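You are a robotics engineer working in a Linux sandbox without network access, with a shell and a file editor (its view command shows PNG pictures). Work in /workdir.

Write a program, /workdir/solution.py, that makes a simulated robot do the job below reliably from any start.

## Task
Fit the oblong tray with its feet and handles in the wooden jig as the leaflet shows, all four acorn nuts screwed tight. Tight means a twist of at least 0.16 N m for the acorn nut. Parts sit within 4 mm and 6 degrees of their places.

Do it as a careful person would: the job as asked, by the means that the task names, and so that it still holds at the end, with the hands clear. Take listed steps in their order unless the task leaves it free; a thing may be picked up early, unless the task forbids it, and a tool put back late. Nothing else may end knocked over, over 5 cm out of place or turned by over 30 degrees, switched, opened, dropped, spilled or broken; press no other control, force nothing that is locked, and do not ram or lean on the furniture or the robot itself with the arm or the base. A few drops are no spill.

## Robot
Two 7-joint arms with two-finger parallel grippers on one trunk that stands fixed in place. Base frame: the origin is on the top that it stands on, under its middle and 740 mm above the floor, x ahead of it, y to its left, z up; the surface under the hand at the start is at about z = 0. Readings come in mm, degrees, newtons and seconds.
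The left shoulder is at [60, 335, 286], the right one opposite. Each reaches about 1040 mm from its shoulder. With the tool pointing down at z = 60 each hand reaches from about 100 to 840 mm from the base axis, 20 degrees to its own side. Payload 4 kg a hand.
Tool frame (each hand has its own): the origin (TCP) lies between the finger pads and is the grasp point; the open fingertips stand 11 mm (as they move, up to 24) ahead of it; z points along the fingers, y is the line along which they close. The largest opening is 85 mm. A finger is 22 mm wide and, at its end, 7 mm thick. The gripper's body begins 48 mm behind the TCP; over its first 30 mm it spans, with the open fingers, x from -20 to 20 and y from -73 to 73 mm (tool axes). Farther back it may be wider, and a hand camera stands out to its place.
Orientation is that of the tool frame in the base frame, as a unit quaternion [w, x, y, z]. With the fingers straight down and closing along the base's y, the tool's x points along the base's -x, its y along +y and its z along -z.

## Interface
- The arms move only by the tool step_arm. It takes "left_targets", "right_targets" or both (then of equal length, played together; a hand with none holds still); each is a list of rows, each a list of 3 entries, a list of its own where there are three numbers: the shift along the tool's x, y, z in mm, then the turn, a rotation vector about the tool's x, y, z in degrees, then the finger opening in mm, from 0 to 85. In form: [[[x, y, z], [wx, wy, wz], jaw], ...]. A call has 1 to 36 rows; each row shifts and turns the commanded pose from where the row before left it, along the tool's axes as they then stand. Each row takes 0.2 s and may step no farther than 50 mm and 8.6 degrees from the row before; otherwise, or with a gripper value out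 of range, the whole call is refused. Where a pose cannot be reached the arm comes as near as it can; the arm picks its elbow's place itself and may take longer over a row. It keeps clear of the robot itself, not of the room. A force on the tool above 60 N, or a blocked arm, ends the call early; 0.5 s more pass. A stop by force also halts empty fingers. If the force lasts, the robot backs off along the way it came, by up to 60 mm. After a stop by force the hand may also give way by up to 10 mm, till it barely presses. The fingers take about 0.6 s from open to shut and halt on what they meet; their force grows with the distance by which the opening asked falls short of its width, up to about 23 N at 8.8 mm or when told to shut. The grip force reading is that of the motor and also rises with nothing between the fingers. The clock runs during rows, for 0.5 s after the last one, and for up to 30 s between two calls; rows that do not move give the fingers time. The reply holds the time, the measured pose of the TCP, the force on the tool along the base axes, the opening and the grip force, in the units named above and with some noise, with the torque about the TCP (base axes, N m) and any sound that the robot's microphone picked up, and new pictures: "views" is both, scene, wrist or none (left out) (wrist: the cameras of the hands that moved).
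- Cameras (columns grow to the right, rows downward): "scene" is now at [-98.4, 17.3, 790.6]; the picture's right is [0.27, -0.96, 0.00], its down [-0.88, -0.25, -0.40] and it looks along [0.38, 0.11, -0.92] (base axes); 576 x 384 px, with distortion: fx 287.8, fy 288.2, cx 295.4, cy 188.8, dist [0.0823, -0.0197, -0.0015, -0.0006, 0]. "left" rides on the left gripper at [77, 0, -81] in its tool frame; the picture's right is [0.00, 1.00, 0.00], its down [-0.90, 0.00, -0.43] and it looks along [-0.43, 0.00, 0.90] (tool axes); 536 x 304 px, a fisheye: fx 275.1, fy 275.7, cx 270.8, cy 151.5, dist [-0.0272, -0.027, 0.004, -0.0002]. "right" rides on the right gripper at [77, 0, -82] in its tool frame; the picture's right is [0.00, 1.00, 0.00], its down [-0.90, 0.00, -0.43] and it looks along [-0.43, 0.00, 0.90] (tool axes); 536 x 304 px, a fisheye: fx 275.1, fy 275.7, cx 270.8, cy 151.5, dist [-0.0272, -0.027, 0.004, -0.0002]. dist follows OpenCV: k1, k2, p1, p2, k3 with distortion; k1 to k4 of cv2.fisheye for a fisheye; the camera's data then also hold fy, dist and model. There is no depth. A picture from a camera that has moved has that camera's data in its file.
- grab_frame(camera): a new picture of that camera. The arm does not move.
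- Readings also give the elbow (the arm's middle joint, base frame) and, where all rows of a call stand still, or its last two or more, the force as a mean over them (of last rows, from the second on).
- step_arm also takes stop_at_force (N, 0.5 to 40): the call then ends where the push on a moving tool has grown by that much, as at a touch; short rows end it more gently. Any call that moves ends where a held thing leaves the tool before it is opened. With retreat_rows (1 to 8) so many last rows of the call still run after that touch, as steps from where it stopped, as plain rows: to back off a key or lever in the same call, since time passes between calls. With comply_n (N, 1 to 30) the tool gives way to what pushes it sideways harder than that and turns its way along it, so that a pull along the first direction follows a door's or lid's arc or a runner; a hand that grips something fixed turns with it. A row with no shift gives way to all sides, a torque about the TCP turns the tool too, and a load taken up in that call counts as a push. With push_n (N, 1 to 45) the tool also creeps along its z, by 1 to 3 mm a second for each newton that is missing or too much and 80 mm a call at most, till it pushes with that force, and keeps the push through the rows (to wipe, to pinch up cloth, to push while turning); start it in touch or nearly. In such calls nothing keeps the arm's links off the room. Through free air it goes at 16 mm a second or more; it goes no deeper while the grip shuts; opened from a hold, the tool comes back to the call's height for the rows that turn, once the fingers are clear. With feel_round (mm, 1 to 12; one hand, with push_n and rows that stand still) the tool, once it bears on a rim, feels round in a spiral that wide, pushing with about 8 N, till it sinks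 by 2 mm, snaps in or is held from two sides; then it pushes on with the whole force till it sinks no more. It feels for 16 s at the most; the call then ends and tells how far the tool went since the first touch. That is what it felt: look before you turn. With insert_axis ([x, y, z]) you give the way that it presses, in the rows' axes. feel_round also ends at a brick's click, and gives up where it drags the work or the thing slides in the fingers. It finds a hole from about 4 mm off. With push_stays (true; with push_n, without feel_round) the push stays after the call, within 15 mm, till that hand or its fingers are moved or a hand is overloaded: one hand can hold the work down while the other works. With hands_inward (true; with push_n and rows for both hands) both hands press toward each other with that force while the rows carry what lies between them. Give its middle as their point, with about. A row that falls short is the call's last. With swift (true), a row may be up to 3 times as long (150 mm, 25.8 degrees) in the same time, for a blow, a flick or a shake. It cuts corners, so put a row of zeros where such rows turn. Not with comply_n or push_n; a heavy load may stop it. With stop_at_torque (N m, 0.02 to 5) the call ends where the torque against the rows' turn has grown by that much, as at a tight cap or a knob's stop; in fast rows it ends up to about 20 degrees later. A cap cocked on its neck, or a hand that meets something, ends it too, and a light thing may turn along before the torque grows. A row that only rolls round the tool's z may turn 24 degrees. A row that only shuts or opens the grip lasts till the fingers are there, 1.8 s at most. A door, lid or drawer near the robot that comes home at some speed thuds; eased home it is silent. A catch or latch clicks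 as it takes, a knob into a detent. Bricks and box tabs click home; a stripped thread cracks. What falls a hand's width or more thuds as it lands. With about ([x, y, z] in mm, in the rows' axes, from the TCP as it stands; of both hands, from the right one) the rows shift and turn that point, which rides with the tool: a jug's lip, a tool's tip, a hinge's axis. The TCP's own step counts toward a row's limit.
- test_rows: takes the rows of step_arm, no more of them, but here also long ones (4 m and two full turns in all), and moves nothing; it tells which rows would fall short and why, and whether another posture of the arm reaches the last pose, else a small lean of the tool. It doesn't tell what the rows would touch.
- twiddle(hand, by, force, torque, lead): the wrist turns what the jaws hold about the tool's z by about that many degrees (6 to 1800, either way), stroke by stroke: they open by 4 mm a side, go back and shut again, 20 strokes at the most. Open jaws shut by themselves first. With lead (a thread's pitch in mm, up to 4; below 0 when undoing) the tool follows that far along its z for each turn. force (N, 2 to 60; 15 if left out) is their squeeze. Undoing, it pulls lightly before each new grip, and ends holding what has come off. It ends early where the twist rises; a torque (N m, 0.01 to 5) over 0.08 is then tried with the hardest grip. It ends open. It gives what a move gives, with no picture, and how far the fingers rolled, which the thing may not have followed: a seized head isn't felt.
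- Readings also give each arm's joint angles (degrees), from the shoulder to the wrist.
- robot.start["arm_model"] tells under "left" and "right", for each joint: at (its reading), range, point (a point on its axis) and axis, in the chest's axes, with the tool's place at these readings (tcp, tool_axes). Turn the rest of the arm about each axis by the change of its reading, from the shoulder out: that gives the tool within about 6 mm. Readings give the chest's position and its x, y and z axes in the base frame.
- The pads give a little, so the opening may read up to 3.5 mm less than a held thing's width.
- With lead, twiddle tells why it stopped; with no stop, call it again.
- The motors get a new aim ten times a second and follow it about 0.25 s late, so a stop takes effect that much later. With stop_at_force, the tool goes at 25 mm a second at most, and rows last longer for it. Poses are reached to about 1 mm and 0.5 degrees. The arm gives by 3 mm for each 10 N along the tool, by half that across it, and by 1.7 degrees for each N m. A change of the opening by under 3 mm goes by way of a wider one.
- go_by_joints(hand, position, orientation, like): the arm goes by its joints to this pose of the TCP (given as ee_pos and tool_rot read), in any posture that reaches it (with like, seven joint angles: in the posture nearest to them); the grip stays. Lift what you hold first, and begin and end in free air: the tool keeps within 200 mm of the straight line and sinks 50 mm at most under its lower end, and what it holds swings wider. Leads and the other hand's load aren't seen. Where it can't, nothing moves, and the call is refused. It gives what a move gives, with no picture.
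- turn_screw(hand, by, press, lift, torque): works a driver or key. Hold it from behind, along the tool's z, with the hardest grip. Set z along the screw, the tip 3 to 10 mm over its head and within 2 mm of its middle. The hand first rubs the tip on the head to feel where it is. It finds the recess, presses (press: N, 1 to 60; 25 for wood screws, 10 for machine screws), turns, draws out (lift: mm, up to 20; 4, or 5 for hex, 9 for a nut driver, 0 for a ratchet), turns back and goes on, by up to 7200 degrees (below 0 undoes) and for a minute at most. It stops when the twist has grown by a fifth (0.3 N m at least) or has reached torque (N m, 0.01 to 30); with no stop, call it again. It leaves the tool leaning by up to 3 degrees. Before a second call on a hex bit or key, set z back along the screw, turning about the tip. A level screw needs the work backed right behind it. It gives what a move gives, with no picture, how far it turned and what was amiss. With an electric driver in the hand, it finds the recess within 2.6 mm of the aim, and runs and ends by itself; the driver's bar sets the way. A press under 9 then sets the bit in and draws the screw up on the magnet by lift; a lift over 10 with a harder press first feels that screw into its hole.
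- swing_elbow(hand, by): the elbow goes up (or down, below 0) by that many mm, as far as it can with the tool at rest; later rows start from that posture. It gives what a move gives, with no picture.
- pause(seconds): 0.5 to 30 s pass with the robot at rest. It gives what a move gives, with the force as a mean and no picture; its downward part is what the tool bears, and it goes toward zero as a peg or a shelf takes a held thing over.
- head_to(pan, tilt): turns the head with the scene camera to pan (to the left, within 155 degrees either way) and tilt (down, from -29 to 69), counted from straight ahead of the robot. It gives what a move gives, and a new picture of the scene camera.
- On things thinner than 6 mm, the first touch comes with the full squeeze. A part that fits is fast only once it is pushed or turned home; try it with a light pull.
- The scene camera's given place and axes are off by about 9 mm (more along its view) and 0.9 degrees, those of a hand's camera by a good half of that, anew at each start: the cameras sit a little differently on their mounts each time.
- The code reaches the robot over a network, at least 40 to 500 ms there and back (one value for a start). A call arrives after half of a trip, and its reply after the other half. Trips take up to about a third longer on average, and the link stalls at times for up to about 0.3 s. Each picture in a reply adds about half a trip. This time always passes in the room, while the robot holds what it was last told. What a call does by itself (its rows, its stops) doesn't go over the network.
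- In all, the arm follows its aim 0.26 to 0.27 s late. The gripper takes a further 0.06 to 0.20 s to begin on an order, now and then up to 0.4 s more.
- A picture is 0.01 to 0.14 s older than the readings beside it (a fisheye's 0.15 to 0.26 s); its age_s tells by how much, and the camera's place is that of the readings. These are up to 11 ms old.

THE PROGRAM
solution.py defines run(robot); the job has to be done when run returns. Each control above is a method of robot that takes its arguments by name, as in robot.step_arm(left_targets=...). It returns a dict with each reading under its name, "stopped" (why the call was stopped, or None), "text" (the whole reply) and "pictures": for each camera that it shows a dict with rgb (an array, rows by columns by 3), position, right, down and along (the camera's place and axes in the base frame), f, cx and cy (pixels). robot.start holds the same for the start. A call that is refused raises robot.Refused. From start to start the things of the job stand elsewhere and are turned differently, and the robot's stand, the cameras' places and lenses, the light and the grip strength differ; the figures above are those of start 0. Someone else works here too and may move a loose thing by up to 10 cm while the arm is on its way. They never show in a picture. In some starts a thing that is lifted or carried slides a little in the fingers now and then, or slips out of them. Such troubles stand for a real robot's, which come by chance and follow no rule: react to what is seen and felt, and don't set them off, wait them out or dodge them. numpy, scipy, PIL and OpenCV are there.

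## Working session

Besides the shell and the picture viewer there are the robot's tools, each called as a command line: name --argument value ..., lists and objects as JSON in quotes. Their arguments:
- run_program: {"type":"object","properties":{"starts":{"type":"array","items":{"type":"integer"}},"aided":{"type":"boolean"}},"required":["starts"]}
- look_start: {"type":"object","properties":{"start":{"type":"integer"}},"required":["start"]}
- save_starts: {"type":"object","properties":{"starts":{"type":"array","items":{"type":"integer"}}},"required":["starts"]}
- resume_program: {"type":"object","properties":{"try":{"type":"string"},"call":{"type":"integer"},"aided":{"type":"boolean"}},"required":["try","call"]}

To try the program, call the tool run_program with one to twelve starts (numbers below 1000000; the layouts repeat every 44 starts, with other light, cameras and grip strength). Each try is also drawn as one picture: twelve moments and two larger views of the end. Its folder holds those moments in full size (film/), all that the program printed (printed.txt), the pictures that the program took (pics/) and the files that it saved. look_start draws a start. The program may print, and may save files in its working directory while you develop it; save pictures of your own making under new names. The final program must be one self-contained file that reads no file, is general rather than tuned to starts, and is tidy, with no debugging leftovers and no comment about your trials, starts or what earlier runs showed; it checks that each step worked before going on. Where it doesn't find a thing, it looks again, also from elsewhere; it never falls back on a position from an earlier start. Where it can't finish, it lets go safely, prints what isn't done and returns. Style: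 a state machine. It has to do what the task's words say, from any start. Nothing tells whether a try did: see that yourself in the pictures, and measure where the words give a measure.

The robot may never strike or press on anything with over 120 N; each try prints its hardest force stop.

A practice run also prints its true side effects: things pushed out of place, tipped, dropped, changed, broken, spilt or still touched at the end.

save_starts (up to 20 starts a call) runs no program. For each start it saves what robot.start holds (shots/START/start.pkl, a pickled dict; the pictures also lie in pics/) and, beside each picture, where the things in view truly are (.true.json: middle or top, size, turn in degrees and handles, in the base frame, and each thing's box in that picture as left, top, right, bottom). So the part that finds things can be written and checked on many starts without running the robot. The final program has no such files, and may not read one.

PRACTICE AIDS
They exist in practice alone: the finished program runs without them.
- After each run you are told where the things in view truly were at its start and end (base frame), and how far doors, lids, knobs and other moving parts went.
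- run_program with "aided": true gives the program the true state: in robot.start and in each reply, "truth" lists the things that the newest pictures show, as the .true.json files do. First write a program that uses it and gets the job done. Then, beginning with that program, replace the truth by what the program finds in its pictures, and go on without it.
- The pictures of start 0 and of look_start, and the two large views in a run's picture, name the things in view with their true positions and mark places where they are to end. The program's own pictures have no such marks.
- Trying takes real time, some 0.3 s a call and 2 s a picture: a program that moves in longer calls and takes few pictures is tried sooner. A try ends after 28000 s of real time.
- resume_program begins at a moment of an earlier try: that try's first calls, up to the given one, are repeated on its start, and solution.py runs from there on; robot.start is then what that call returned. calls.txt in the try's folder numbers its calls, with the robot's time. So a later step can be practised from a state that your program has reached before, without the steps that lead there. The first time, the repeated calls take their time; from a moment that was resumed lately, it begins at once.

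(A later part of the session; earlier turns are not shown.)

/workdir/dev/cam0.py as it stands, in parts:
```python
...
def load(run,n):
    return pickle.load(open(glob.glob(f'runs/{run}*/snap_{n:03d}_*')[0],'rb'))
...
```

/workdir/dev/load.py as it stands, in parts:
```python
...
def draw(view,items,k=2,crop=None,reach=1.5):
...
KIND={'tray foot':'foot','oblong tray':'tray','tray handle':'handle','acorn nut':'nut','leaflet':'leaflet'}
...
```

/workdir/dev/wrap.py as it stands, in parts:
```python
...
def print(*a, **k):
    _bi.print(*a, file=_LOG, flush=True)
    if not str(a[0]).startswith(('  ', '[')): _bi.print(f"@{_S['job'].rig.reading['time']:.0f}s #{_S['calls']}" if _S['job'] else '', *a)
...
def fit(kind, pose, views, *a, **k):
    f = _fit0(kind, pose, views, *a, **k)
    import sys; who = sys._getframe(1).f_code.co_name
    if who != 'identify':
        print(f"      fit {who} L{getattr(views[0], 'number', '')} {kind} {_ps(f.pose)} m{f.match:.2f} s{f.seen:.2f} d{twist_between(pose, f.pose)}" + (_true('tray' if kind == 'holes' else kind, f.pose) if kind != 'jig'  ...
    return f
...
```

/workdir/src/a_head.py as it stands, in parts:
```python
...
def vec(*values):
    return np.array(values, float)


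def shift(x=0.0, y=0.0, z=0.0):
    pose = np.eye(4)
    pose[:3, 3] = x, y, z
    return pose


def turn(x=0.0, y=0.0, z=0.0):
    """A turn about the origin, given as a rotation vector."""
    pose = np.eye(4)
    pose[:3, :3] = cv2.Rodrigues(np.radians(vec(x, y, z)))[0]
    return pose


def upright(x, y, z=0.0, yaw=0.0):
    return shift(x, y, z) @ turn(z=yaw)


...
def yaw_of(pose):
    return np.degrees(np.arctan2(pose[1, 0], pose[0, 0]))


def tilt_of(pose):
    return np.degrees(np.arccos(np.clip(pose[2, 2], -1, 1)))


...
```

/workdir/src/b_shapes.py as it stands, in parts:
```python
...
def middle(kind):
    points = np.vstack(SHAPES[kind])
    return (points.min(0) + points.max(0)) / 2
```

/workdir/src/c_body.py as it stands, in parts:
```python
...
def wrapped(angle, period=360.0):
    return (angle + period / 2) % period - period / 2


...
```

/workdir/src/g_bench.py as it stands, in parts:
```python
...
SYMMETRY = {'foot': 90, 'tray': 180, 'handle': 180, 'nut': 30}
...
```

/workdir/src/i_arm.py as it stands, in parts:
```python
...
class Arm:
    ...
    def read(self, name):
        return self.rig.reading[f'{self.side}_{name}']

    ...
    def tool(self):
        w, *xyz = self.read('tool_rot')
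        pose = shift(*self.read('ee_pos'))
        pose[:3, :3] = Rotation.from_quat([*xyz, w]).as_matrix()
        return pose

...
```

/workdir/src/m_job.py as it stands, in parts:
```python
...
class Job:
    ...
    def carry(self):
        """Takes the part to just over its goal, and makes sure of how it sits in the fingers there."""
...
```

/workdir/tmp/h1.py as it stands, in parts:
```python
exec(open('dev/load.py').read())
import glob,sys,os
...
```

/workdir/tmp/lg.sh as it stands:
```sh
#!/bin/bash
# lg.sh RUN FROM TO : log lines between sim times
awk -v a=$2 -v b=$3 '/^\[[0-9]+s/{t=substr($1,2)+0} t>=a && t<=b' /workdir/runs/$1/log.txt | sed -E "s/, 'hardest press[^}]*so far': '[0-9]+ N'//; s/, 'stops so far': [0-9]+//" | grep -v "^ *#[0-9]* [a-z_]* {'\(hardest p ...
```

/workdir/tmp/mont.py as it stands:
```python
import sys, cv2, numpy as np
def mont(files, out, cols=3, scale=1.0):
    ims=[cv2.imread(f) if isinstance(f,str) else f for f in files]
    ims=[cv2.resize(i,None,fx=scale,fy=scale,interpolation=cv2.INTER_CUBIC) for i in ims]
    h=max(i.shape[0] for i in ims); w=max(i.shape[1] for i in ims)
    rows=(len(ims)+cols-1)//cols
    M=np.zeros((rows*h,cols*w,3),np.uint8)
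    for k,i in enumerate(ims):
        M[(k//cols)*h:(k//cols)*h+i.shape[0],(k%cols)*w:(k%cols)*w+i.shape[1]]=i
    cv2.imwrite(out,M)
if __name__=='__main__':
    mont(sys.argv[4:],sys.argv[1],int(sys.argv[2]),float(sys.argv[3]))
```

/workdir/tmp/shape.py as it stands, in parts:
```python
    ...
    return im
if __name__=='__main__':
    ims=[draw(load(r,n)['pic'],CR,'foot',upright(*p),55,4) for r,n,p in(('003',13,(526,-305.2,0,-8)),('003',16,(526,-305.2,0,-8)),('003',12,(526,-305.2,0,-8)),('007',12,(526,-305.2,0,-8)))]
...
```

```bash
cd /workdir && tmp/lg.sh 027_start8 370 400 200| grep -v "spot"; echo ...; tmp/lg.sh 027_start8 570 700 200; echo; tmp/lg.sh 027_start9 375 399 200; echo; tmp/lg.sh 027_start10 720 790 200
```

```text
[373s #230 cpu23] grasp
      fit grasp L46 foot (213.2 305.2 0.0 y-9.5 t0.0) m0.84 s0.51 d[-0.   0.2  0.   0.   0.  -7.3] err[0.2 0.2 -0.5 y0.5 T0 z0]
[386s #237 cpu24] carry
      fit has_slid L47 foot (701.5 71.7 30.2 y-87.6 t0.6) m0.96 s0.50 d[ 1.2  0.9 -2.9 -0.1  0.5  2.1] err[1.8 -0.2 0.7 y0.4 T1 z30]
the foot has slid in the fingers
[396s #242 cpu24] recover
[400s #244 cpu24] carry
      fit has_slid L48 foot (398.2 155.2 26.3 y-90.2 t0.2) m0.94 s0.50 d[-0.3 -0.4 -0.5 -0.  -0.2 -0. ] err[1.1 0.2 -0.2 y-0.2 T1 z26]
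...
[572s #350 cpu27] choose
      plan handle (400.8 182.5 0.0 y135.0 t0.0) q0.55 -> handle 1: left cost 0.4 skew 0.1 goal (498.6 19.5 46.0 y180.0 t0.0)
[572s #351 cpu27] approach
      spot L67 handle q1.30 (399 183 0) err[-0.7 -1.3 -0.7 y0.0 T0 z0] | nut q0.92 (268 224 0) err[-0.0 -0.7 -0.5 y0.0 T0 z0]
[580s #356 cpu28] grasp
the fingers have met something beside the handle
[587s #359 cpu28] recover
[591s #361 cpu28] choose
      plan handle (399.3 182.7 0.0 y134.0 t0.0) q1.30 -> handle 1: left cost 0.2 skew 0.1 goal (498.6 19.5 46.0 y180.0 t0.0)
[591s #362 cpu28] approach
      spot L68 handle q1.31 (399 183 0) err[-0.7 -1.1 -0.7 y0.2 T0 z0] | nut q0.98 (268 224 0) err[0.1 -0.5 -0.5 y0.0 T0 z0]
[594s #366 cpu28] grasp
      fit grasp L69 handle (400.3 183.3 0.0 y134.2 t0.0) m0.90 s0.61 d[0.9 0.4 0.  0.  0.  0. ] err[0.3 -0.7 -0.7 y0.2 T1 z0]
[606s #373 cpu28] carry
[610s #375 cpu28] seat
      HELD handle  err[0.4 1.1 9.3 y-0.0 T0 z64] w 12.6 12.5
      lowered: off goal [ 0.5  0.5 10.6  0.1 -0.1  0. ] F[-1.1, 1.3, -0.6] w12.6 touch
      lowered: off goal [-0.1  0.1 10.5 -0.2  0.1 -0.3] F[0.2, 0.8, 0.8] w12.6 touch
      lowered: off goal [-0.1 -0.2 10.4 -0.2 -0.1  0.3] F[0.5, 0.1, 0.7] w12.6 touch
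[637s #386 cpu28] carry
[638s #388 cpu29] seat
      HELD handle  err[0.3 0.7 9.6 y-0.0 T0 z64] w 12.6 12.5
      lowered: off goal [-0.  -0.3 10.5 -0.1 -0.1  0. ] F[-0.4, 0.3, -1.1] w12.6 touch
      lowered: off goal [-0.1 -0.  10.5  0.1  0.1 -0.3] F[0.5, 1.0, 0.6] w12.6 touch
      lowered: off goal [-0.1 -0.1 10.5  0.1 -0.1 -0.2] F[0.1, 0.8, -0.2] w12.6 touch
the handle 1 does not go in
[666s #399 cpu29] recover
[669s #401 cpu29] carry
      fit has_slid L72 handle (432.5 242.9 13.0 y134.6 t1.8) m0.89 s0.69 d[ -0.8  -1.5 -11.1  -1.5   1.   -0.2] err[-0.0 -0.5 -1.7 y-0.4 T0 z14]
[673s #405 cpu29] set_down
      HELD handle  err[-0.0 -0.4 -1.8 y-0.4 T0 z14] w 12.6 12.5
      lowered: off goal [0.3 2.9 1.1 0.1 0.1 0. ] F[0.3, 0.0, 0.6] w12.6 touch
[684s #411 cpu29] choose
      plan handle (432.3 250.9 0.0 y135.0 t0.0) q0.55 -> handle 1: left cost 0.2 skew 0.1 goal (498.6 19.5 46.0 y180.0 t0.0)
[684s #412 cpu29] approach
      spot L74 handle q1.24 (431 250 0) err[0.4 -0.6 -0.7 y-0.1 T0 z0] | nut q1.31 (559 237 0) err[0.1 -1.3 -0.5 y-0.0 T0 z0]
[688s #416 cpu29] grasp
      fit grasp L75 handle (431.6 249.9 0.0 y135.1 t0.0) m0.88 s0.60 d[ 0.2 -0.5  0.   0.   0.   0.1] err[0.6 -1.1 -0.7 y0.1 T0 z0]
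[700s #423 cpu29] carry

[377s #252 cpu32] grasp
[387s #257 cpu32] carry
      #261 step_arm {'STOP': 'stopped in row 7 (left hand): the held thing left the tool; the commanded pose is now the measured one'}
the tray has slipped out of the fingers
[398s #261 cpu32] recover
[398s #261 cpu32] choose
[398s #261 cpu32] find
      fit search L49 tray (325.8 385.0 0.0 y25.7 t0.0) m0.83 s0.71 d[5.8 1.  0.  0.  0.  5.7] err[0.8 -0.0 -0.4 y-0.3 T0 z0]

[729s #395 cpu31] carry
[730s #397 cpu31] seat
      HELD nut  err[-0.3 0.8 2.8 y-0.0 T0 z72] w 23.9 23.9
      lowered: off goal [-0.2 -0.5  2.6  0.1  0.1 -0.2] F[0.2, 0.7, -2.1] w23.9 touch
      lowered: off goal [-0.3 -0.2  2.6 -0.2 -0.1 -0.2] F[0.5, 0.3, 0.7] w23.9 touch
      lowered: off goal [-0.3  0.2  2.3  0.   0.1  0.3] F[-0.3, 1.3, 1.7] w23.9 touch
the nut 2 does not go in
[756s #408 cpu31] recover
[759s #410 cpu31] carry
      fit has_slid L67 nut (529.4 -135.5 25.2 y45.0 t0.3) m0.91 s0.64 d[-0.   0.8 -1.1  0.1  0.   0.1] err[-0.6 1.4 1.7 y-0.0 T0 z24]
[763s #414 cpu32] set_down
      HELD nut  err[-0.6 0.6 2.8 y-0.0 T0 z24] w 23.9 23.9
      lowered: off goal [-0.6 -0.5  2.6  0.   0.2 -0.1] F[0.5, -0.1, 0.6] w23.9 touch
[774s #420 cpu32] choose
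      plan nut (527.4 -136.5 0.0 y45.0 t0.0) q0.55 -> nut 2: right cost 0.4 skew 0.2 goal (551.9 -21.2 56.0 y30.0 t0.0)
[774s #421 cpu34] approach
      spot L69 nut q1.17 (527 -136 0) err[-0.8 1.0 -0.5 y0.0 T0 z0]
[780s #425 cpu34] grasp
      fit grasp L70 nut (528.4 -135.4 0.0 y50.8 t0.0) m0.95 s0.62 d[ 1.2  0.5  0.   0.   0.  -1.1] err[0.4 0.6 -0.5 y0.0 T0 z0]
```

```bash
cd /workdir && cat src/d_view.py src/e_fit.py src/f_find.py
```

```text
# ---------------------------------------------------------------- pictures

TABLE_WOOD = vec(120, 91, 71)


class Lens:
    """A camera at the moment of a picture; `mount` is the twist that corrects its given place."""

    def __init__(self, picture, mount=np.zeros(6)):
        left, _, right = np.linalg.svd(np.array([picture[k] for k in ('right', 'down', 'along')], float).T)
        given = shift(*picture['position'])
        given[:3, :3] = left @ right
        self.pose = given @ shift(*mount[:3]) @ turn(*mount[3:])
        self.focal = vec(picture['f'], picture.get('fy', picture['f']))
        self.centre = vec(picture['cx'], picture['cy'])
        self.dist = np.r_[picture.get('dist', []), np.zeros(5)]
        self.fisheye = picture.get('model') == 'fisheye'
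        self.height, self.width = picture['rgb'].shape[:2]

    def project(self, points):
        local = (np.asarray(points, float) - self.pose[:3, 3]) @ self.pose[:3, :3]
        k = self.dist
        if self.fisheye:
            radius = np.hypot(local[..., 0], local[..., 1]) + 1e-9
            angle = np.minimum(np.arctan2(radius, local[..., 2]), 1.4)
            square = angle ** 2
            bent = angle * (1 + square * (k[0] + square * (k[1] + square * (k[2] + square * k[3]))))
            return local[..., :2] * (bent / radius)[..., None] * self.focal + self.centre
        depth = np.maximum(local[..., 2], np.hypot(local[..., 0], local[..., 1]) / 2 + 1e-9)
        x, y = local[..., 0] / depth, local[..., 1] / depth
        square = x * x + y * y
        gain = 1 + square * (k[0] + square * (k[1] + square * k[4]))
        bent = np.stack([x * gain + 2 * k[2] * x * y + k[3] * (square + 2 * x * x),
                         y * gain + 2 * k[3] * x * y + k[2] * (square + 2 * y * y)], -1)
        return bent * self.focal + self.centre

    def rays(self, pixels):
        flat = (np.asarray(pixels, float) - self.centre) / self.focal
        bent = np.linalg.norm(flat, axis=-1) + 1e-12
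        k = self.dist
        terms = k[:4] if self.fisheye else k[[0, 1, 4]]
        plain = bent
        for _ in range(12):
            plain = bent / (1 + sum(term * plain ** (2 * n + 2) for n, term in enumerate(terms)))
        angle = plain if self.fisheye else np.arctan(plain)
        local = np.concatenate([flat * (np.sin(angle) / bent)[..., None], np.cos(angle)[..., None]], -1)
        return local @ self.pose[:3, :3].T

    def on_level(self, pixels, z):
        """Where the pixels' rays meet the level plane at height z."""
        rays = self.rays(pixels)
        return self.pose[:3, 3] + rays * ((z - self.pose[2, 3]) / np.minimum(rays[..., 2], -1e-3))[..., None]


def ramp(values, start, end):
    return np.clip((values - start) / (end - start), 0, 1)


def table_colour(picture):
    """The colour of the table's wood: the reddest of the common colours in front of the robot."""
    colours = cv2.blur(picture['rgb'].astype(np.float32), (3, 3))[::3, ::3] + 1
    rows, columns = np.indices(colours.shape[:2]) * 3
    ground = Lens(picture).on_level(np.stack([columns, rows], -1), 0)
    hues = colours[..., 1:] / colours[..., :2]
    brown = (np.all((hues > 0.6) & (hues < 0.92), -1) & (colours[..., 0] > 45)
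             & np.all(np.abs(ground[..., :2] - (350, 0)) < 480, -1))
    colours, hues = colours[brown], hues[brown]
    near = hues[:, 0] < np.percentile(hues[:, 0], 15) + 0.05
    for _ in range(6):
        near = np.all(np.abs(hues - np.median(hues[near], 0)) < 0.05, 1)
    return colours[near].mean(0)


class View:
    """A picture, with its colours judged against the table's and with the robot masked out."""

    def __init__(self, picture, camera, balls, blocks):
        self.picture, self.camera = picture, camera
        self.smooth = cv2.GaussianBlur((picture['rgb'] * (TABLE_WOOD / camera.wood)).astype(np.float32), (0, 0), 0.6)
        self.contrasts = {}
        self.refocus()
        lens = self.lens
        hidden = np.zeros(self.smooth.shape[:2], np.uint8)
        if lens.fisheye:
            hidden[:] = 1
            cv2.circle(hidden, tuple(int(c) for c in lens.centre), int(0.97 * lens.focal[0]), 0, -1)
        sight = unit(balls[:, :3] - place(lens.pose))
        across = unit(np.cross(sight, (0.1, 0.2, 1.0)))
        angles = np.linspace(0, 2 * np.pi, 12, endpoint=False)[:, None]
        rims = balls[:, None, :3] + balls[:, None, 3:] * (across[:, None] * np.cos(angles)
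                                                          + np.cross(sight, across)[:, None] * np.sin(angles))
        for points in list(rims[sight @ lens.pose[:3, 2] > 0.35]) + blocks:
            cv2.fillConvexPoly(hidden, cv2.convexHull(np.round(lens.project(points)).astype(np.int32)), 1)
        self.clear = cv2.dilate(hidden, np.ones((3, 3), np.uint8)) == 0
        self.clear[[0, 1, -2, -1]] = self.clear[:, [0, 1, -2, -1]] = False

    def refocus(self):
        self.lens = Lens(self.picture, self.camera.mount)

    @cached_property
    def tones(self):
        """How much greener, bluer and lighter than the table each pixel is, as logarithms."""
        logs = np.log((self.smooth + 4) / (TABLE_WOOD + 4).astype(np.float32))
        return logs[..., 1] - logs[..., 0], logs[..., 2] - logs[..., 1], logs[..., 1]

    def likeness(self, stuff):
        """From 0 to 1 for each pixel: how much it looks like that stuff."""
        green, blue, light = self.tones
        if stuff == 'wood':
            return ramp(np.abs(green), 0.12, 0.07) * ramp(np.abs(blue), 0.16, 0.09)
        if stuff == 'pine':
            return ramp(green, 0.14, 0.09) * ramp(blue, -0.05, -0.11) * ramp(blue, -0.4, -0.3) * ramp(light, -0.1, 0.15)
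        if stuff == 'steel':
            return ramp(green, 0.07, 0.13)
        if stuff == 'paper':
            return ramp(green, 0.08, 0.15) * ramp(light, 0.1, 0.45)
        if stuff == 'glare':
            return ramp(green, 0.06, 0.14) * ramp(light, 0.3, 0.5)
        if stuff == 'speck':
            return ramp(np.hypot(np.maximum(green, 0), np.minimum(blue, 0)), 0.1, 0.26)
        if stuff == 'bare brass':
            return ramp(blue, -0.38, -0.58)
        return ramp(blue, -0.22, -0.46)     # brass

    def share_round(self, image, size):
        """The image's mean over the clear pixels in a square round each pixel."""
        clear = self.clear.astype(np.float32)
        return cv2.blur(image * clear, (size, size)) / (cv2.blur(clear, (size, size)) + 0.01)

    @cached_property
    def washed_out(self):
        return (self.picture['rgb'].min(-1) > 235).astype(np.float32)

    def contrast(self, kind):
        """An image that is higher on that kind of thing than around it."""
        group = kind if kind in ('jig', 'tray', 'holes', 'leaflet') else 'part'
        if group not in self.contrasts:
            green, blue, light = self.tones
            if group == 'jig':
                image = self.smooth.mean(-1) / 80 * (1 - self.likeness('steel'))
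            elif group == 'tray':
                image = np.maximum(ramp(green - blue, 0.08, 0.25), self.likeness('steel'))
            elif group == 'holes':
                image = ramp(green, 0.03, 0.2) + 0.6 * light
            elif group == 'leaflet':
                image = self.likeness('paper')
            else:
                off_tray = ramp(self.share_round(self.likeness('steel'), int(self.lens.focal[0] / 3)), 0.4, 0.25)
                image = np.maximum(self.likeness('brass'), self.likeness('glare') * off_tray)
            self.contrasts[group] = image
        return self.contrasts[group]

    def sharpness(self, point):
        """Pixels for each mm at that point."""
        return self.lens.focal[0] / np.linalg.norm(point - place(self.lens.pose))

    def sample(self, image, points):
        """The image at the points' pixels; 0 where they aren't to be seen."""
        pixels = self.lens.project(points).astype(np.float32)
        return cv2.remap((image * self.clear).astype(np.float32), pixels[..., 0], pixels[..., 1], cv2.INTER_LINEAR)


@dataclass
class Camera:
    wood: np.ndarray
    mount: np.ndarray = field(default_factory=lambda: np.zeros(6))


# ---------------------------------------------------------------- fitting a thing's edges to pictures

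def ring(points):
    """The segments of a closed line."""
    return np.stack([points, np.roll(points, -1, 0)], 1)


def square(x, y, half_x, half_y, z):
    return box((x - half_x, x + half_x), (y - half_y, y + half_y), (z,))[[0, 1, 3, 2]]


# Edges other than the silhouette; seen from above, the thing lies to their right.
CREASES = {
    'jig': np.vstack([ring(square(0, 0, *JIG_HALF, JIG_EDGE))]
                     + [ring(square(x, y, POCKET_HALF, POCKET_HALF, JIG_EDGE - 0.5)[::-1]) for x, y in STUDS]),
    'holes': np.vstack([ring(lathe([(3.7, 1.5)], 16) + (x, y, 0)) for x, y in STUDS]),
    'leaflet': ring(sheet_points((-210, 210), (0, 265))[[0, 1, 3, 2]]),
}


def silhouette(kind, pose, eye):
    """The outline of each convex piece as seen from the eye: its corners, and its walls of sight."""
    eye = carry(inverse(pose), eye)
    ahead = unit(middle(kind) - eye)
    across = unit(np.cross(ahead, (0.3, 0.4, 0.1)))
    axes = np.stack([across, np.cross(ahead, across)], 1)
    outlines = []
    for piece in SHAPES[kind]:
        flat = (piece - eye) @ axes / np.maximum((piece - eye) @ ahead, 1.0)[:, None]
        corners = piece[cv2.convexHull(flat.astype(np.float32), returnPoints=False)[:, 0]]
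        outlines.append((corners, unit(np.cross(corners - eye, np.roll(corners, -1, 0) - eye))))
    return eye, outlines


def edge_points(kind, pose, lens):
    """Points along the edges that the lens sees, in the thing's frame, and the edges' directions."""
    if kind in CREASES:
        segments, outlines = CREASES[kind], []
    else:
        eye, outlines = silhouette(kind, pose, place(lens.pose))
        segments = np.vstack([ring(corners) for corners, _ in outlines])
    ends = lens.project(carry(pose, segments))
    run = np.r_[0, np.cumsum(np.linalg.norm(ends[:, 1] - ends[:, 0], axis=1))]
    spots = np.interp(np.linspace(0, run[-1], int(np.clip(run[-1] / 2, 30, 260)) + 2)[1:-1], run, np.arange(len(run)))
    first, last = np.swapaxes(segments[spots.astype(int)], 0, 1)
    points, directions = first + (last - first) * (spots % 1)[:, None], unit(last - first)
    shown = np.ones(len(points), bool)
    for _, walls in outlines:
        shown &= np.min((points - eye) @ walls.T, 1) < 0.05
    return points[shown], directions[shown]


class Edges:
    """Where a view shows the edges of a thing that is about at the given pose, looked for within `reach` pixels."""

    def __init__(self, view, kind, pose, reach):
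        self.view = view
        points, directions = edge_points(kind, pose, view.lens)
        pixels = view.lens.project(carry(pose, points))
        along = unit(view.lens.project(carry(pose, points + 0.1 * directions)) - pixels)
        outward = np.c_[along[:, 1], -along[:, 0]]
        offsets = np.arange(-reach - 2, reach + 2.1, 0.5)
        lines = (pixels[:, None] + outward[:, None] * offsets[:, None]).astype(np.float32)

        def across(image):
            return cv2.remap(image, lines[..., 0], lines[..., 1], cv2.INTER_CUBIC)

        inside = across(view.contrast(kind))
        clear = across(view.clear.astype(np.float32)) > 0.9
        fall = (inside[:, :-8] + inside[:, 2:-6] - inside[:, 6:-2] - inside[:, 8:]) / 2 * (clear[:, 1:-7] & clear[:, 7:-1])
        colours = across(view.smooth)
        slope = np.linalg.norm(colours[:, 3:-5] - colours[:, 5:-3], axis=-1)
        offsets = offsets[4:-4]
        rough = np.argmax(fall * (1 - 0.3 * np.abs(offsets) / reach), 1)
        near = np.abs(offsets - offsets[rough, None]) < 1.1
        rows, best = np.arange(len(points)), np.clip(np.argmax(slope * near, 1), 1, len(offsets) - 2)
        before, peak, after = (slope[rows, best + k] for k in (-1, 0, 1))
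        found = offsets[best] + np.clip(0.25 * (before - after) / np.minimum(before - 2 * peak + after, -1e-6), -0.5, 0.5)
        both_sides = len(offsets) // 2 + np.array([1, 7])
        in_view = clear[:, both_sides].all(1) & (across(view.washed_out)[:, both_sides].min(1) < 0.5)
        good = in_view & (fall[rows, rough] > 0.15)
        self.points, self.outward = points[good], outward[good]
        self.pixels = (pixels + outward * found[:, None])[good]
        self.expected, self.total = np.count_nonzero(in_view), len(points)

    def misfit(self, pose):
        return np.sum((self.view.lens.project(carry(pose, self.points)) - self.pixels) * self.outward, 1)


def settle(measure, slack, reaches):
    """The numbers that bring a model's edges onto those seen; `slack` is how far each may be from zero.

    measure(numbers, reach) looks for the edges and returns their misfit as a function of the numbers.
    """
    numbers, free = np.zeros(len(slack)), np.flatnonzero(slack)
    stiffness = np.diag(1 / np.asarray(slack, float)[free] ** 2)
    for reach in reaches:
        misfit = measure(numbers, reach)
        errors = misfit(numbers)
        slopes = np.stack([(misfit(numbers + 0.05 * np.eye(len(slack))[k]) - errors) / 0.05 for k in free], 1)
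        step = np.zeros(len(free))
        for scale in reach * vec(1, 0.6, 0.4, 0.25, 0.25):
            weighted = slopes.T / (1 + ((errors + slopes @ step) / scale) ** 2)
            step = -np.linalg.solve(weighted @ slopes + stiffness, weighted @ errors + stiffness @ numbers[free])
        numbers[free] += step
    return numbers


@dataclass
class Fit:
    pose: np.ndarray
    match: float    # the share of the edges in view that the pictures bear out
    seen: float     # the share of all edges that are in view


def fit(kind, pose, views, slack, reaches=(5, 3, 2, 1.5), axes=np.eye(4), frames=None):
    """Refines a pose by a twist about the thing's middle, on the given axes.

    With `frames`, the pose is one in a moving frame, which stood at frames[k] for views[k].
    """
    pivot = shift(*carry(pose, middle(kind)))
    pivot[:3, :3] = axes[:3, :3]
    frames = frames or [np.eye(4)] * len(views)

    def moved(twist):
        return pivot @ shift(*twist[:3]) @ turn(*twist[3:]) @ inverse(pivot) @ pose

    def measure(twist, reach):
        edges[:] = [Edges(view, kind, frame @ moved(twist), reach) for view, frame in zip(views, frames)]
        return misfit

    def misfit(twist):
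        return np.concatenate([seen.misfit(frame @ moved(twist)) for seen, frame in zip(edges, frames)])

    edges = []
    twist = settle(measure, slack, reaches)
    expected = sum(seen.expected for seen in edges)
    return Fit(moved(twist), np.count_nonzero(np.abs(misfit(twist)) < 1) / max(expected, 1),
               expected / sum(seen.total for seen in edges))


def calibrate(jig, views):
    """Refines the jig's pose and the mounts of the views' cameras together; returns the pose and each view's match."""
    cameras = list({id(view.camera): view.camera for view in views}.values())
    mounts = np.array([camera.mount for camera in cameras])

    def apply(numbers):
        for camera, mount in zip(cameras, mounts + numbers[3:].reshape(-1, 6)):
            camera.mount = mount
        for view in views:
            view.refocus()
        return nudged(jig, vec(*numbers[:2], 0, 0, 0, numbers[2]))

    def measure(numbers, reach):
        pose = apply(numbers)
        edges[:] = [Edges(view, 'jig', pose, reach) for view in views]
        return misfit

    def misfit(numbers):
        pose = apply(numbers)
        return np.concatenate([seen.misfit(pose) for seen in edges])

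    edges = []
    pose = apply(settle(measure, np.r_[30, 30, 5, [4, 4, 4, 0.4, 0.4, 0.4] * len(cameras)], (22, 16, 10, 6, 3, 2, 1.5, 1.5)))
    return pose, [np.count_nonzero(np.abs(seen.misfit(pose)) < 1) / max(seen.expected, 1) for seen in edges]


# ---------------------------------------------------------------- finding the large things

CELL = 8.0
FLOOR_PLAN = np.stack(np.meshgrid(np.arange(-400, 1400, CELL), np.arange(-1000, 1000, CELL), indexing='ij'), -1)
BORDER = 36     # cells
FLAT = vec(20, 20, 0, 0, 0, 6)      # the slack of a thing that rests on a level surface


def frame_points(half_x, half_y, z, count=9):
    steps = np.linspace(-1, 1, count)
    return np.vstack([box(half_x * steps, (-half_y, half_y), (z,)), box((-half_x, half_x), half_y * steps[1:-1], (z,))])


# What each thing looks like: kinds of stuff, and the points where each shows.
LOOKS = {
    'jig': [('pine', frame_points(125, 70, JIG_TOP)), ('pine', frame_points(70, 35, JIG_TOP, 5)),
            ('wood', frame_points(152, 97, JIG_TOP))],
    'tray': [('steel', oval(136, 86, 20, 32)), ('steel', oval(90, 50, 20, 16)), ('wood', oval(168, 118, 20, 32))],
    'leaflet': [('paper', sheet_points(np.linspace(-170, 170, 7), (70, 130, 190, 250))),
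                ('paper', np.vstack([sheet_points(np.linspace(-196, 196, 9), (12,)), sheet_points((-196, 196), (70, 130))])),
                ('wood', box(np.linspace(-196, 196, 9), (-112,), (0,))),
                ('wood', np.vstack([sheet_points((-228, 228), (12, 70)), box((-240, 240), (-90, -50), (0,))]))],
}


def floor_plan(view, image, z):
    return view.sample(image, np.dstack([FLOOR_PLAN, np.full(FLOOR_PLAN.shape[:2], z)]))


def cells_near(centre, radius):
    return np.linalg.norm(FLOOR_PLAN - centre[:2], axis=-1) < radius


def plan_value(plan, points):
    cells = np.round((np.asarray(points)[..., :2] - FLOOR_PLAN[0, 0]) / CELL)
    cells = np.clip(cells, 0, vec(*plan.shape) - 1).astype(int)
    return plan[cells[..., 0], cells[..., 1]]


def find_table(view):
    """For each cell of the floor plan, how far it lies inside the edge of the table that the robot stands on."""
    wood = (floor_plan(view, view.likeness('wood'), 0) > 0.5).astype(np.uint8)
    _, patches = cv2.connectedComponents(cv2.morphologyEx(wood, cv2.MORPH_OPEN, np.ones((4, 4), np.uint8)))
    ours = np.isin(patches, patches[cells_near(vec(300, 0), 560)]) & (patches > 0)
    top = np.zeros_like(wood)
    cv2.fillConvexPoly(top, cv2.convexHull(np.argwhere(ours)[:, ::-1].astype(np.int32)), 1)
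    top[[0, -1]] = top[:, [0, -1]] = 0
    return cv2.distanceTransform(top, cv2.DIST_L2, 5) * CELL


def search(view, kind, allowed):
    """Where, among the allowed cells, the view looks most like that thing standing on the table; None if nowhere."""
    plans = {(stuff, z): np.pad(floor_plan(view, view.likeness(stuff) - 0.4, z), BORDER) + 0.4
             for stuff, z in {(stuff, z) for stuff, points in LOOKS[kind] for z in points[:, 2]}}
    (top, left), (bottom, right) = np.argwhere(allowed).min(0), np.argwhere(allowed).max(0) + 1
    best, pose = 0.15, None
    for yaw in range(0, 360 if kind == 'leaflet' else 180, 5):
        scores = allowed[top:bottom, left:right].astype(np.float32)
        for stuff, points in LOOKS[kind]:
            cells = np.round(carry(turn(z=yaw), points)[:, :2] / CELL).astype(int) + BORDER
            scores *= sum(plans[stuff, z][top + i:bottom + i, left + j:right + j]
                          for (i, j), z in zip(cells, points[:, 2])) / len(points)
        scores = cv2.blur(scores, (3, 3))
        row, column = np.unravel_index(np.argmax(scores), scores.shape)
        if scores[row, column] > best:
            best, pose = scores[row, column], upright(*FLOOR_PLAN[top + row, left + column], 0, yaw)
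    if pose is None:
        return None
    return fit(kind, pose, [view], FLAT, (14, 8, 5, 3, 2, 1.5) if view.lens.fisheye else (6, 4, 3, 2, 1.5))


def find_wall(view, jig, leaflet):
    """The table's edge behind the leaflet, where the wall stands: a pose whose y points into the wall."""
    yaw = yaw_of(jig) + 90 * round(wrapped(yaw_of(leaflet) - yaw_of(jig)) / 90)
    along = upright(*place(leaflet), yaw)
    depths = np.arange(40, 400, 4.0)
    points = carry(along, np.stack(np.meshgrid(np.arange(-800, 800, 8.0), depths, [0.0]), -1)[:, :, 0])
    wood = view.sample(view.likeness('wood'), points)
    other = view.sample(1 - view.likeness('wood'), points)
    edge = along @ shift(y=depths[2:-2][np.argmax(np.sum(wood[:-4] * other[4:], 1))])
    return edge @ shift(y=max(0, np.max(carry(inverse(edge), list(SHOULDER.values()))[:, 1]) + 75))


def behind_leaflet(leaflet, eye, points):
    """Whether the leaflet hides the points from the eye."""
    sheet = inverse(leaflet @ SHEET)
    eye, points = carry(sheet, eye), carry(sheet, points)
    share = eye[1] / (eye[1] - points[..., 1] + 1e-9)
    crossing = eye + (points - eye) * share[..., None]
    return ((share > 0) & (share < 1.02) & np.all(np.abs(crossing[..., [0, 2]]) < SHEET_HALF + 12, -1)
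            | (np.abs(points[..., 0]) < SHEET_HALF[0] + 12) & (points[..., 1] > 0) & (points[..., 2] > -SHEET_HALF[1]))
```

```bash
cd /workdir && cat > tmp/h2.py <<'E'
exec(open('dev/load.py').read())
import glob,sys,os
def cases():
    for D in sorted(glob.glob('runs/027_start*')):
        run=os.path.basename(D)
        for f in sorted(glob.glob(D+'/look_*')):
            d=pickle.loads(zlib.decompress(open(f,'rb').read()))
            if d['state'] in('seat','set_down') and d['name'] in d['load']:
                yield run,int(f[-7:-4])
_look=look
def look(run,n):
    global _g
    class G:
        @staticmethod
        def glob(p): return glob.glob(p.replace(run+'*',run))
    g0=_g; _g=G
    try: return _look(run,n)
    finally: _g=g0
C=list(cases()); V=[]
for run,n in C:
    v=look(run,n); kind,P=v.d['load'][v.d['name']]; P=v.tool@P
    T=[t for t in v.truth if KIND.get(t['name'])==kind]
    if not T: continue
    t=min(T,key=lambda t:np.linalg.norm(vec(*t['centre'])-carry(P,middle(kind))))
    V.append((run,n,v,kind,P,t))
def err(kind,P,t):
    e=carry(P,middle(kind))-t['centre']+(0,0,0.5); return np.r_[e,wrapped(yaw_of(P)-t['yaw'],SYMMETRY[kind])*(kind!='nut')]
def held(v,kind,P):
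    level = upright(0, 0, 0, yaw_of(v.tool @ turn(z=90)) - 90)
    return max((fit(kind,shift(z=-dz)@P,[v],(1,0.4,5,0.5,2,4),(5,3,2,1.5),axes=level) for dz in (0,3,6,9,12)),key=lambda f:f.match*min(f.seen,0.45))
if __name__=='__main__':
  for kind in('foot','handle','nut'):
    for state_ in('seat','set_down'):
        R=[]
        for run,n,v,k,P,t in V:
            if k!=kind or v.d['state']!=state_: continue
            f=held(v,k,P); R.append((run,n,err(k,P,t),err(k,f.pose,t),f.match,f.seen,tilt_of(f.pose)))
        if not R: continue
        E0=np.array([r[2] for r in R]); E1=np.array([r[3] for r in R]); M=np.array([r[4] for r in R])
        print(kind,state_,len(R),'before',np.median(np.abs(E0),0),'after',np.median(np.abs(E1),0),np.percentile(np.abs(E1),90,axis=0),'match',np.percentile(M,[5,25,50]))
        for r in R:
            if np.abs(r[3][:3]).max()>2 or abs(r[3][3])>2.5 or np.abs(r[2][:3]).max()>2.4 or r[4]<0.45: print('    ',*r[:4],'m%.2f s%.2f t%.1f'%r[4:])
E
python3 tmp/h2.py
```

```text
foot seat 57 before [0.66 0.58 0.4  0.22] after [0.65 0.44 0.38 0.59] [1.03 1.02 1.07 1.41] match [0.51 0.76 0.86]
     027_start2 30 [0.04 0.4  0.51 1.05] [-0.91  0.15 -2.59  2.47] m0.94 s0.56 t1.4
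     027_start5 60 [-0.7  -0.54 -3.1   0.21] [-0.63 -0.3  -0.13  0.02] m0.55 s0.47 t0.9
     027_start7 27 [ 0.61 -0.64  3.69 -1.13] [ 0.21 -0.92  1.1  -1.07] m0.90 s0.49 t0.6
     027_start7 29 [ 0.4  -1.34  3.61  0.36] [ 0.51 -1.77  1.46 -0.01] m0.94 s0.48 t0.4
     027_start8 20 [-0.34 -0.44  0.1   0.2 ] [ 0.31  0.34 -2.9  -0.15] m0.66 s0.50 t2.6
foot set_down 8 before [0.68 0.63 1.15 0.19] after [0.48 0.49 0.97 0.45] [1.13 1.15 1.25 0.68] match [0.87 0.91 0.94]
     027_start7 31 [ 0.51 -0.72  3.01  0.12] [-0.05 -0.34 -0.96 -0.46] m0.85 s0.52 t2.3
handle seat 23 before [0.75 0.66 0.7  0.07] after [0.87 0.85 2.77 0.4 ] [2.21 2.06 5.63 0.94] match [0.51 0.69 0.76]
     027_start0 59 [ 0.33 -0.4  -0.3  -0.04] [-2.03 -0.3  -2.77 -0.02] m0.90 s0.63 t2.3
     027_start0 65 [-1.89  0.04 -0.8  -0.08] [-2.97  0.05 -6.59 -0.11] m0.95 s0.61 t0.8
     027_start1 55 [ 0.25  0.24 -1.49 -0.02] [ 0.99  0.38 -5.53  0.62] m0.70 s0.65 t0.6
     027_start1 60 [-0.75 -0.93 -0.49  0.32] [-0.33 -1.08 -2.05 -0.66] m0.67 s0.53 t0.8
     027_start10 52 [-0.54 -0.03 -0.2   0.08] [-0.76 -0.06 -2.05  0.03] m0.82 s0.52 t1.2
     027_start10 57 [ 0.64 -0.88 -0.6   0.39] [ 0.16 -0.7  -3.72  0.66] m0.70 s0.65 t0.7
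     027_start11 55 [ 0.33  0.34 -0.71 -0.1 ] [ 0.03  0.85 -4.26 -0.44] m0.77 s0.62 t0.7
     027_start3 59 [-1.69 -1.   -0.8  -0.04] [-3.21 -1.07 -9.94 -0.47] m0.44 s0.67 t1.8
     027_start3 64 [-1.18  0.85 -0.7  -0.1 ] [-2.26  0.74 -0.39 -1.5 ] m0.50 s0.49 t1.3
     027_start4 56 [ 0.82 -0.64 -0.51 -0.02] [ 0.87 -1.85 -3.06  0.11] m0.92 s0.65 t0.9
     027_start4 60 [ 0.68  0.98 -0.7  -0.05] [ 0.38  0.96 -2.6   0.32] m0.76 s0.49 t1.5
     027_start6 65 [-1.2   1.33 -0.9  -0.08] [-1.06  1.07 -4.06 -0.23] m0.64 s0.58 t0.4
     027_start6 66 [-1.56  0.29 -0.7  -0.07] [-1.45  0.34 -3.33  0.5 ] m0.63 s0.62 t0.5
     027_start6 71 [-0.42  0.66 -0.8   0.1 ] [-0.72  0.41 -2.68  0.06] m0.71 s0.59 t0.7
     027_start7 77 [ 1.65 -1.37  1.8  -0.1 ] [ 0.64 -2.44 -2.38  1.15] m0.66 s0.65 t0.8
     027_start7 81 [-1.14 -0.4  -1.1  -0.03] [-0.74 -0.15 -5.66  0.29] m0.75 s0.62 t0.8
     027_start8 70 [ 0.43  1.08  9.8  -0.03] [ 0.89 -1.36 -1.87 -0.43] m0.94 s0.70 t1.7
     027_start8 71 [ 0.33  0.71 10.1  -0.03] [ 0.49 -1.85 -2.79 -0.4 ] m0.91 s0.71 t1.0
     027_start8 76 [ 0.31  0.27 -0.7  -0.03] [ 0.12 -2.11 -2.34 -0.13] m0.98 s0.62 t1.3
     027_start8 80 [-0.1  -1.34 -0.8  -0.03] [ 0.35 -2.22 -2.71 -0.2 ] m0.97 s0.62 t0.4
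     027_start9 63 [ 1.45  0.15 -0.5   0.09] [ 1.7   1.25 -2.83 -1.01] m0.72 s0.62 t1.6
     027_start9 67 [ 1.36 -0.36 -0.5  -0.01] [ 1.46 -0.07 -2.63 -0.29] m0.95 s0.59 t0.7
handle set_down 5 before [0.28 0.51 1.33 0.41] after [0.27 0.53 2.17 0.35] [0.33 1.37 2.57 0.53] match [0.92 0.94 0.95]
     027_start4 43 [-0.95  0.82 -1.3   0.2 ] [-0.33  1.28 -2.7   0.18] m0.92 s0.66 t0.2
     027_start7 62 [-0.28 -1.2  -2.01 -0.58] [-0.17 -1.43 -2.17 -0.14] m0.94 s0.67 t2.5
     027_start8 59 [ 0.08  0.32 -1.94  0.85] [-0.27  0.34 -2.39  0.35] m0.95 s0.63 t3.0
nut seat 43 before [0.65 0.61 0.5  0.  ] after [0.73 0.67 0.6  0.  ] [2.14 1.51 1.61 0.  ] match [0.33 0.47 0.56]
     027_start0 71 [-0.74 -0.91 -0.11 -0.  ] [-0.92 -1.22 -0.87 -0.  ] m0.40 s0.50 t0.1
     027_start0 79 [-1.04 -0.73  0.6   0.  ] [-1.13 -0.41  0.83  0.  ] m0.38 s0.58 t0.6
     027_start0 80 [-0.99 -1.12 -0.1   0.  ] [-1.03 -0.92  0.35  0.  ] m0.36 s0.58 t0.4
     027_start0 85 [-0.54  0.14  0.29  0.  ] [-0.51  0.36  1.03  0.  ] m0.41 s0.57 t0.2
     027_start1 71 [-0.05 -0.58  0.8  -0.  ] [ 0.24 -0.43  1.27 -0.  ] m0.44 s0.59 t0.3
     027_start1 74 [ 0.77  0.08  0.1  -0.  ] [ 0.78 -0.1  -0.09 -0.  ] m0.33 s0.65 t0.4
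     027_start10 65 [ 0.1   0.72  2.8  -0.  ] [ 0.68  0.46 -0.25 -0.  ] m0.86 s0.67 t0.5
     027_start10 66 [-0.33  0.84  3.3  -0.  ] [ 0.19  0.45  0.55 -0.  ] m0.86 s0.65 t0.5
     027_start10 86 [-0.06  1.21  0.32 -0.  ] [-0.11  1.51  0.03 -0.  ] m0.33 s0.59 t1.0
     027_start3 70 [ 0.85 -1.03 -0.3  -0.  ] [ 0.54 -0.85 -0.49 -0.  ] m0.35 s0.57 t0.2
     027_start3 73 [-2.16 -1.98  0.59  0.  ] [-2.21 -1.62  0.13  0.  ] m0.53 s0.58 t0.4
     027_start3 76 [-2.03 -1.25  0.78  0.  ] [-3.26 -1.82  0.4   0.  ] m0.68 s0.60 t1.9
     027_start3 79 [-2.54 -1.01  0.01 -0.  ] [-2.85 -1.14 -0.84 -0.  ] m0.71 s0.62 t0.9
     027_start6 77 [-1.78  0.47  0.81  0.  ] [-2.47  0.01 -0.59  0.  ] m0.64 s0.58 t1.8
     027_start6 86 [-1.25 -0.24  0.7  -0.  ] [-2.85 -0.51 -2.55 -0.  ] m0.45 s0.62 t2.7
     027_start7 91 [-1.45  0.73  0.11  0.  ] [-1.72  1.25 -2.43  0.  ] m0.61 s0.62 t1.1
     027_start9 72 [-1.85  0.01  0.29  0.  ] [-1.86  0.26 -2.16  0.  ] m0.19 s0.38 t0.5
     027_start9 80 [-1.43 -0.61  0.59  0.  ] [-1.56 -0.49 -1.85  0.  ] m0.32 s0.59 t0.7
nut set_down 16 before [0.6  0.5  0.55 0.  ] after [0.69 0.79 0.5  0.  ] [1.71 1.06 1.22 0.  ] match [0.64 0.93 0.97]
     027_start10 68 [-0.58  0.6   3.3  -0.  ] [-0.14  1.    1.31 -0.  ] m0.98 s0.67 t0.8
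     027_start6 50 [0.34 1.9  0.39 0.  ] [ 0.64  2.28 -1.19  0.  ] m0.98 s0.62 t0.7
```

```bash
cd /workdir && cat > tmp/h3.py <<'E'
__name__='x'
exec(open('tmp/h2.py').read())
ims=[]
for run,n,v,k,P,t in V:
    if (run,n) in (('027_start0',65),('027_start8',76),('027_start8',70),('027_start3',59),('027_start4',43),('027_start1',55)):
        T=shift(*(t['centre']-carry(P,middle(k))-(0,0,0.5)))@P
        ims.append(draw(v,[(k,T)],k=3,crop=(800,560),reach=0))
mont(ims,'tmp/m.png',2,0.9)
E
python3 tmp/h3.py
```

```text
(no output)
```

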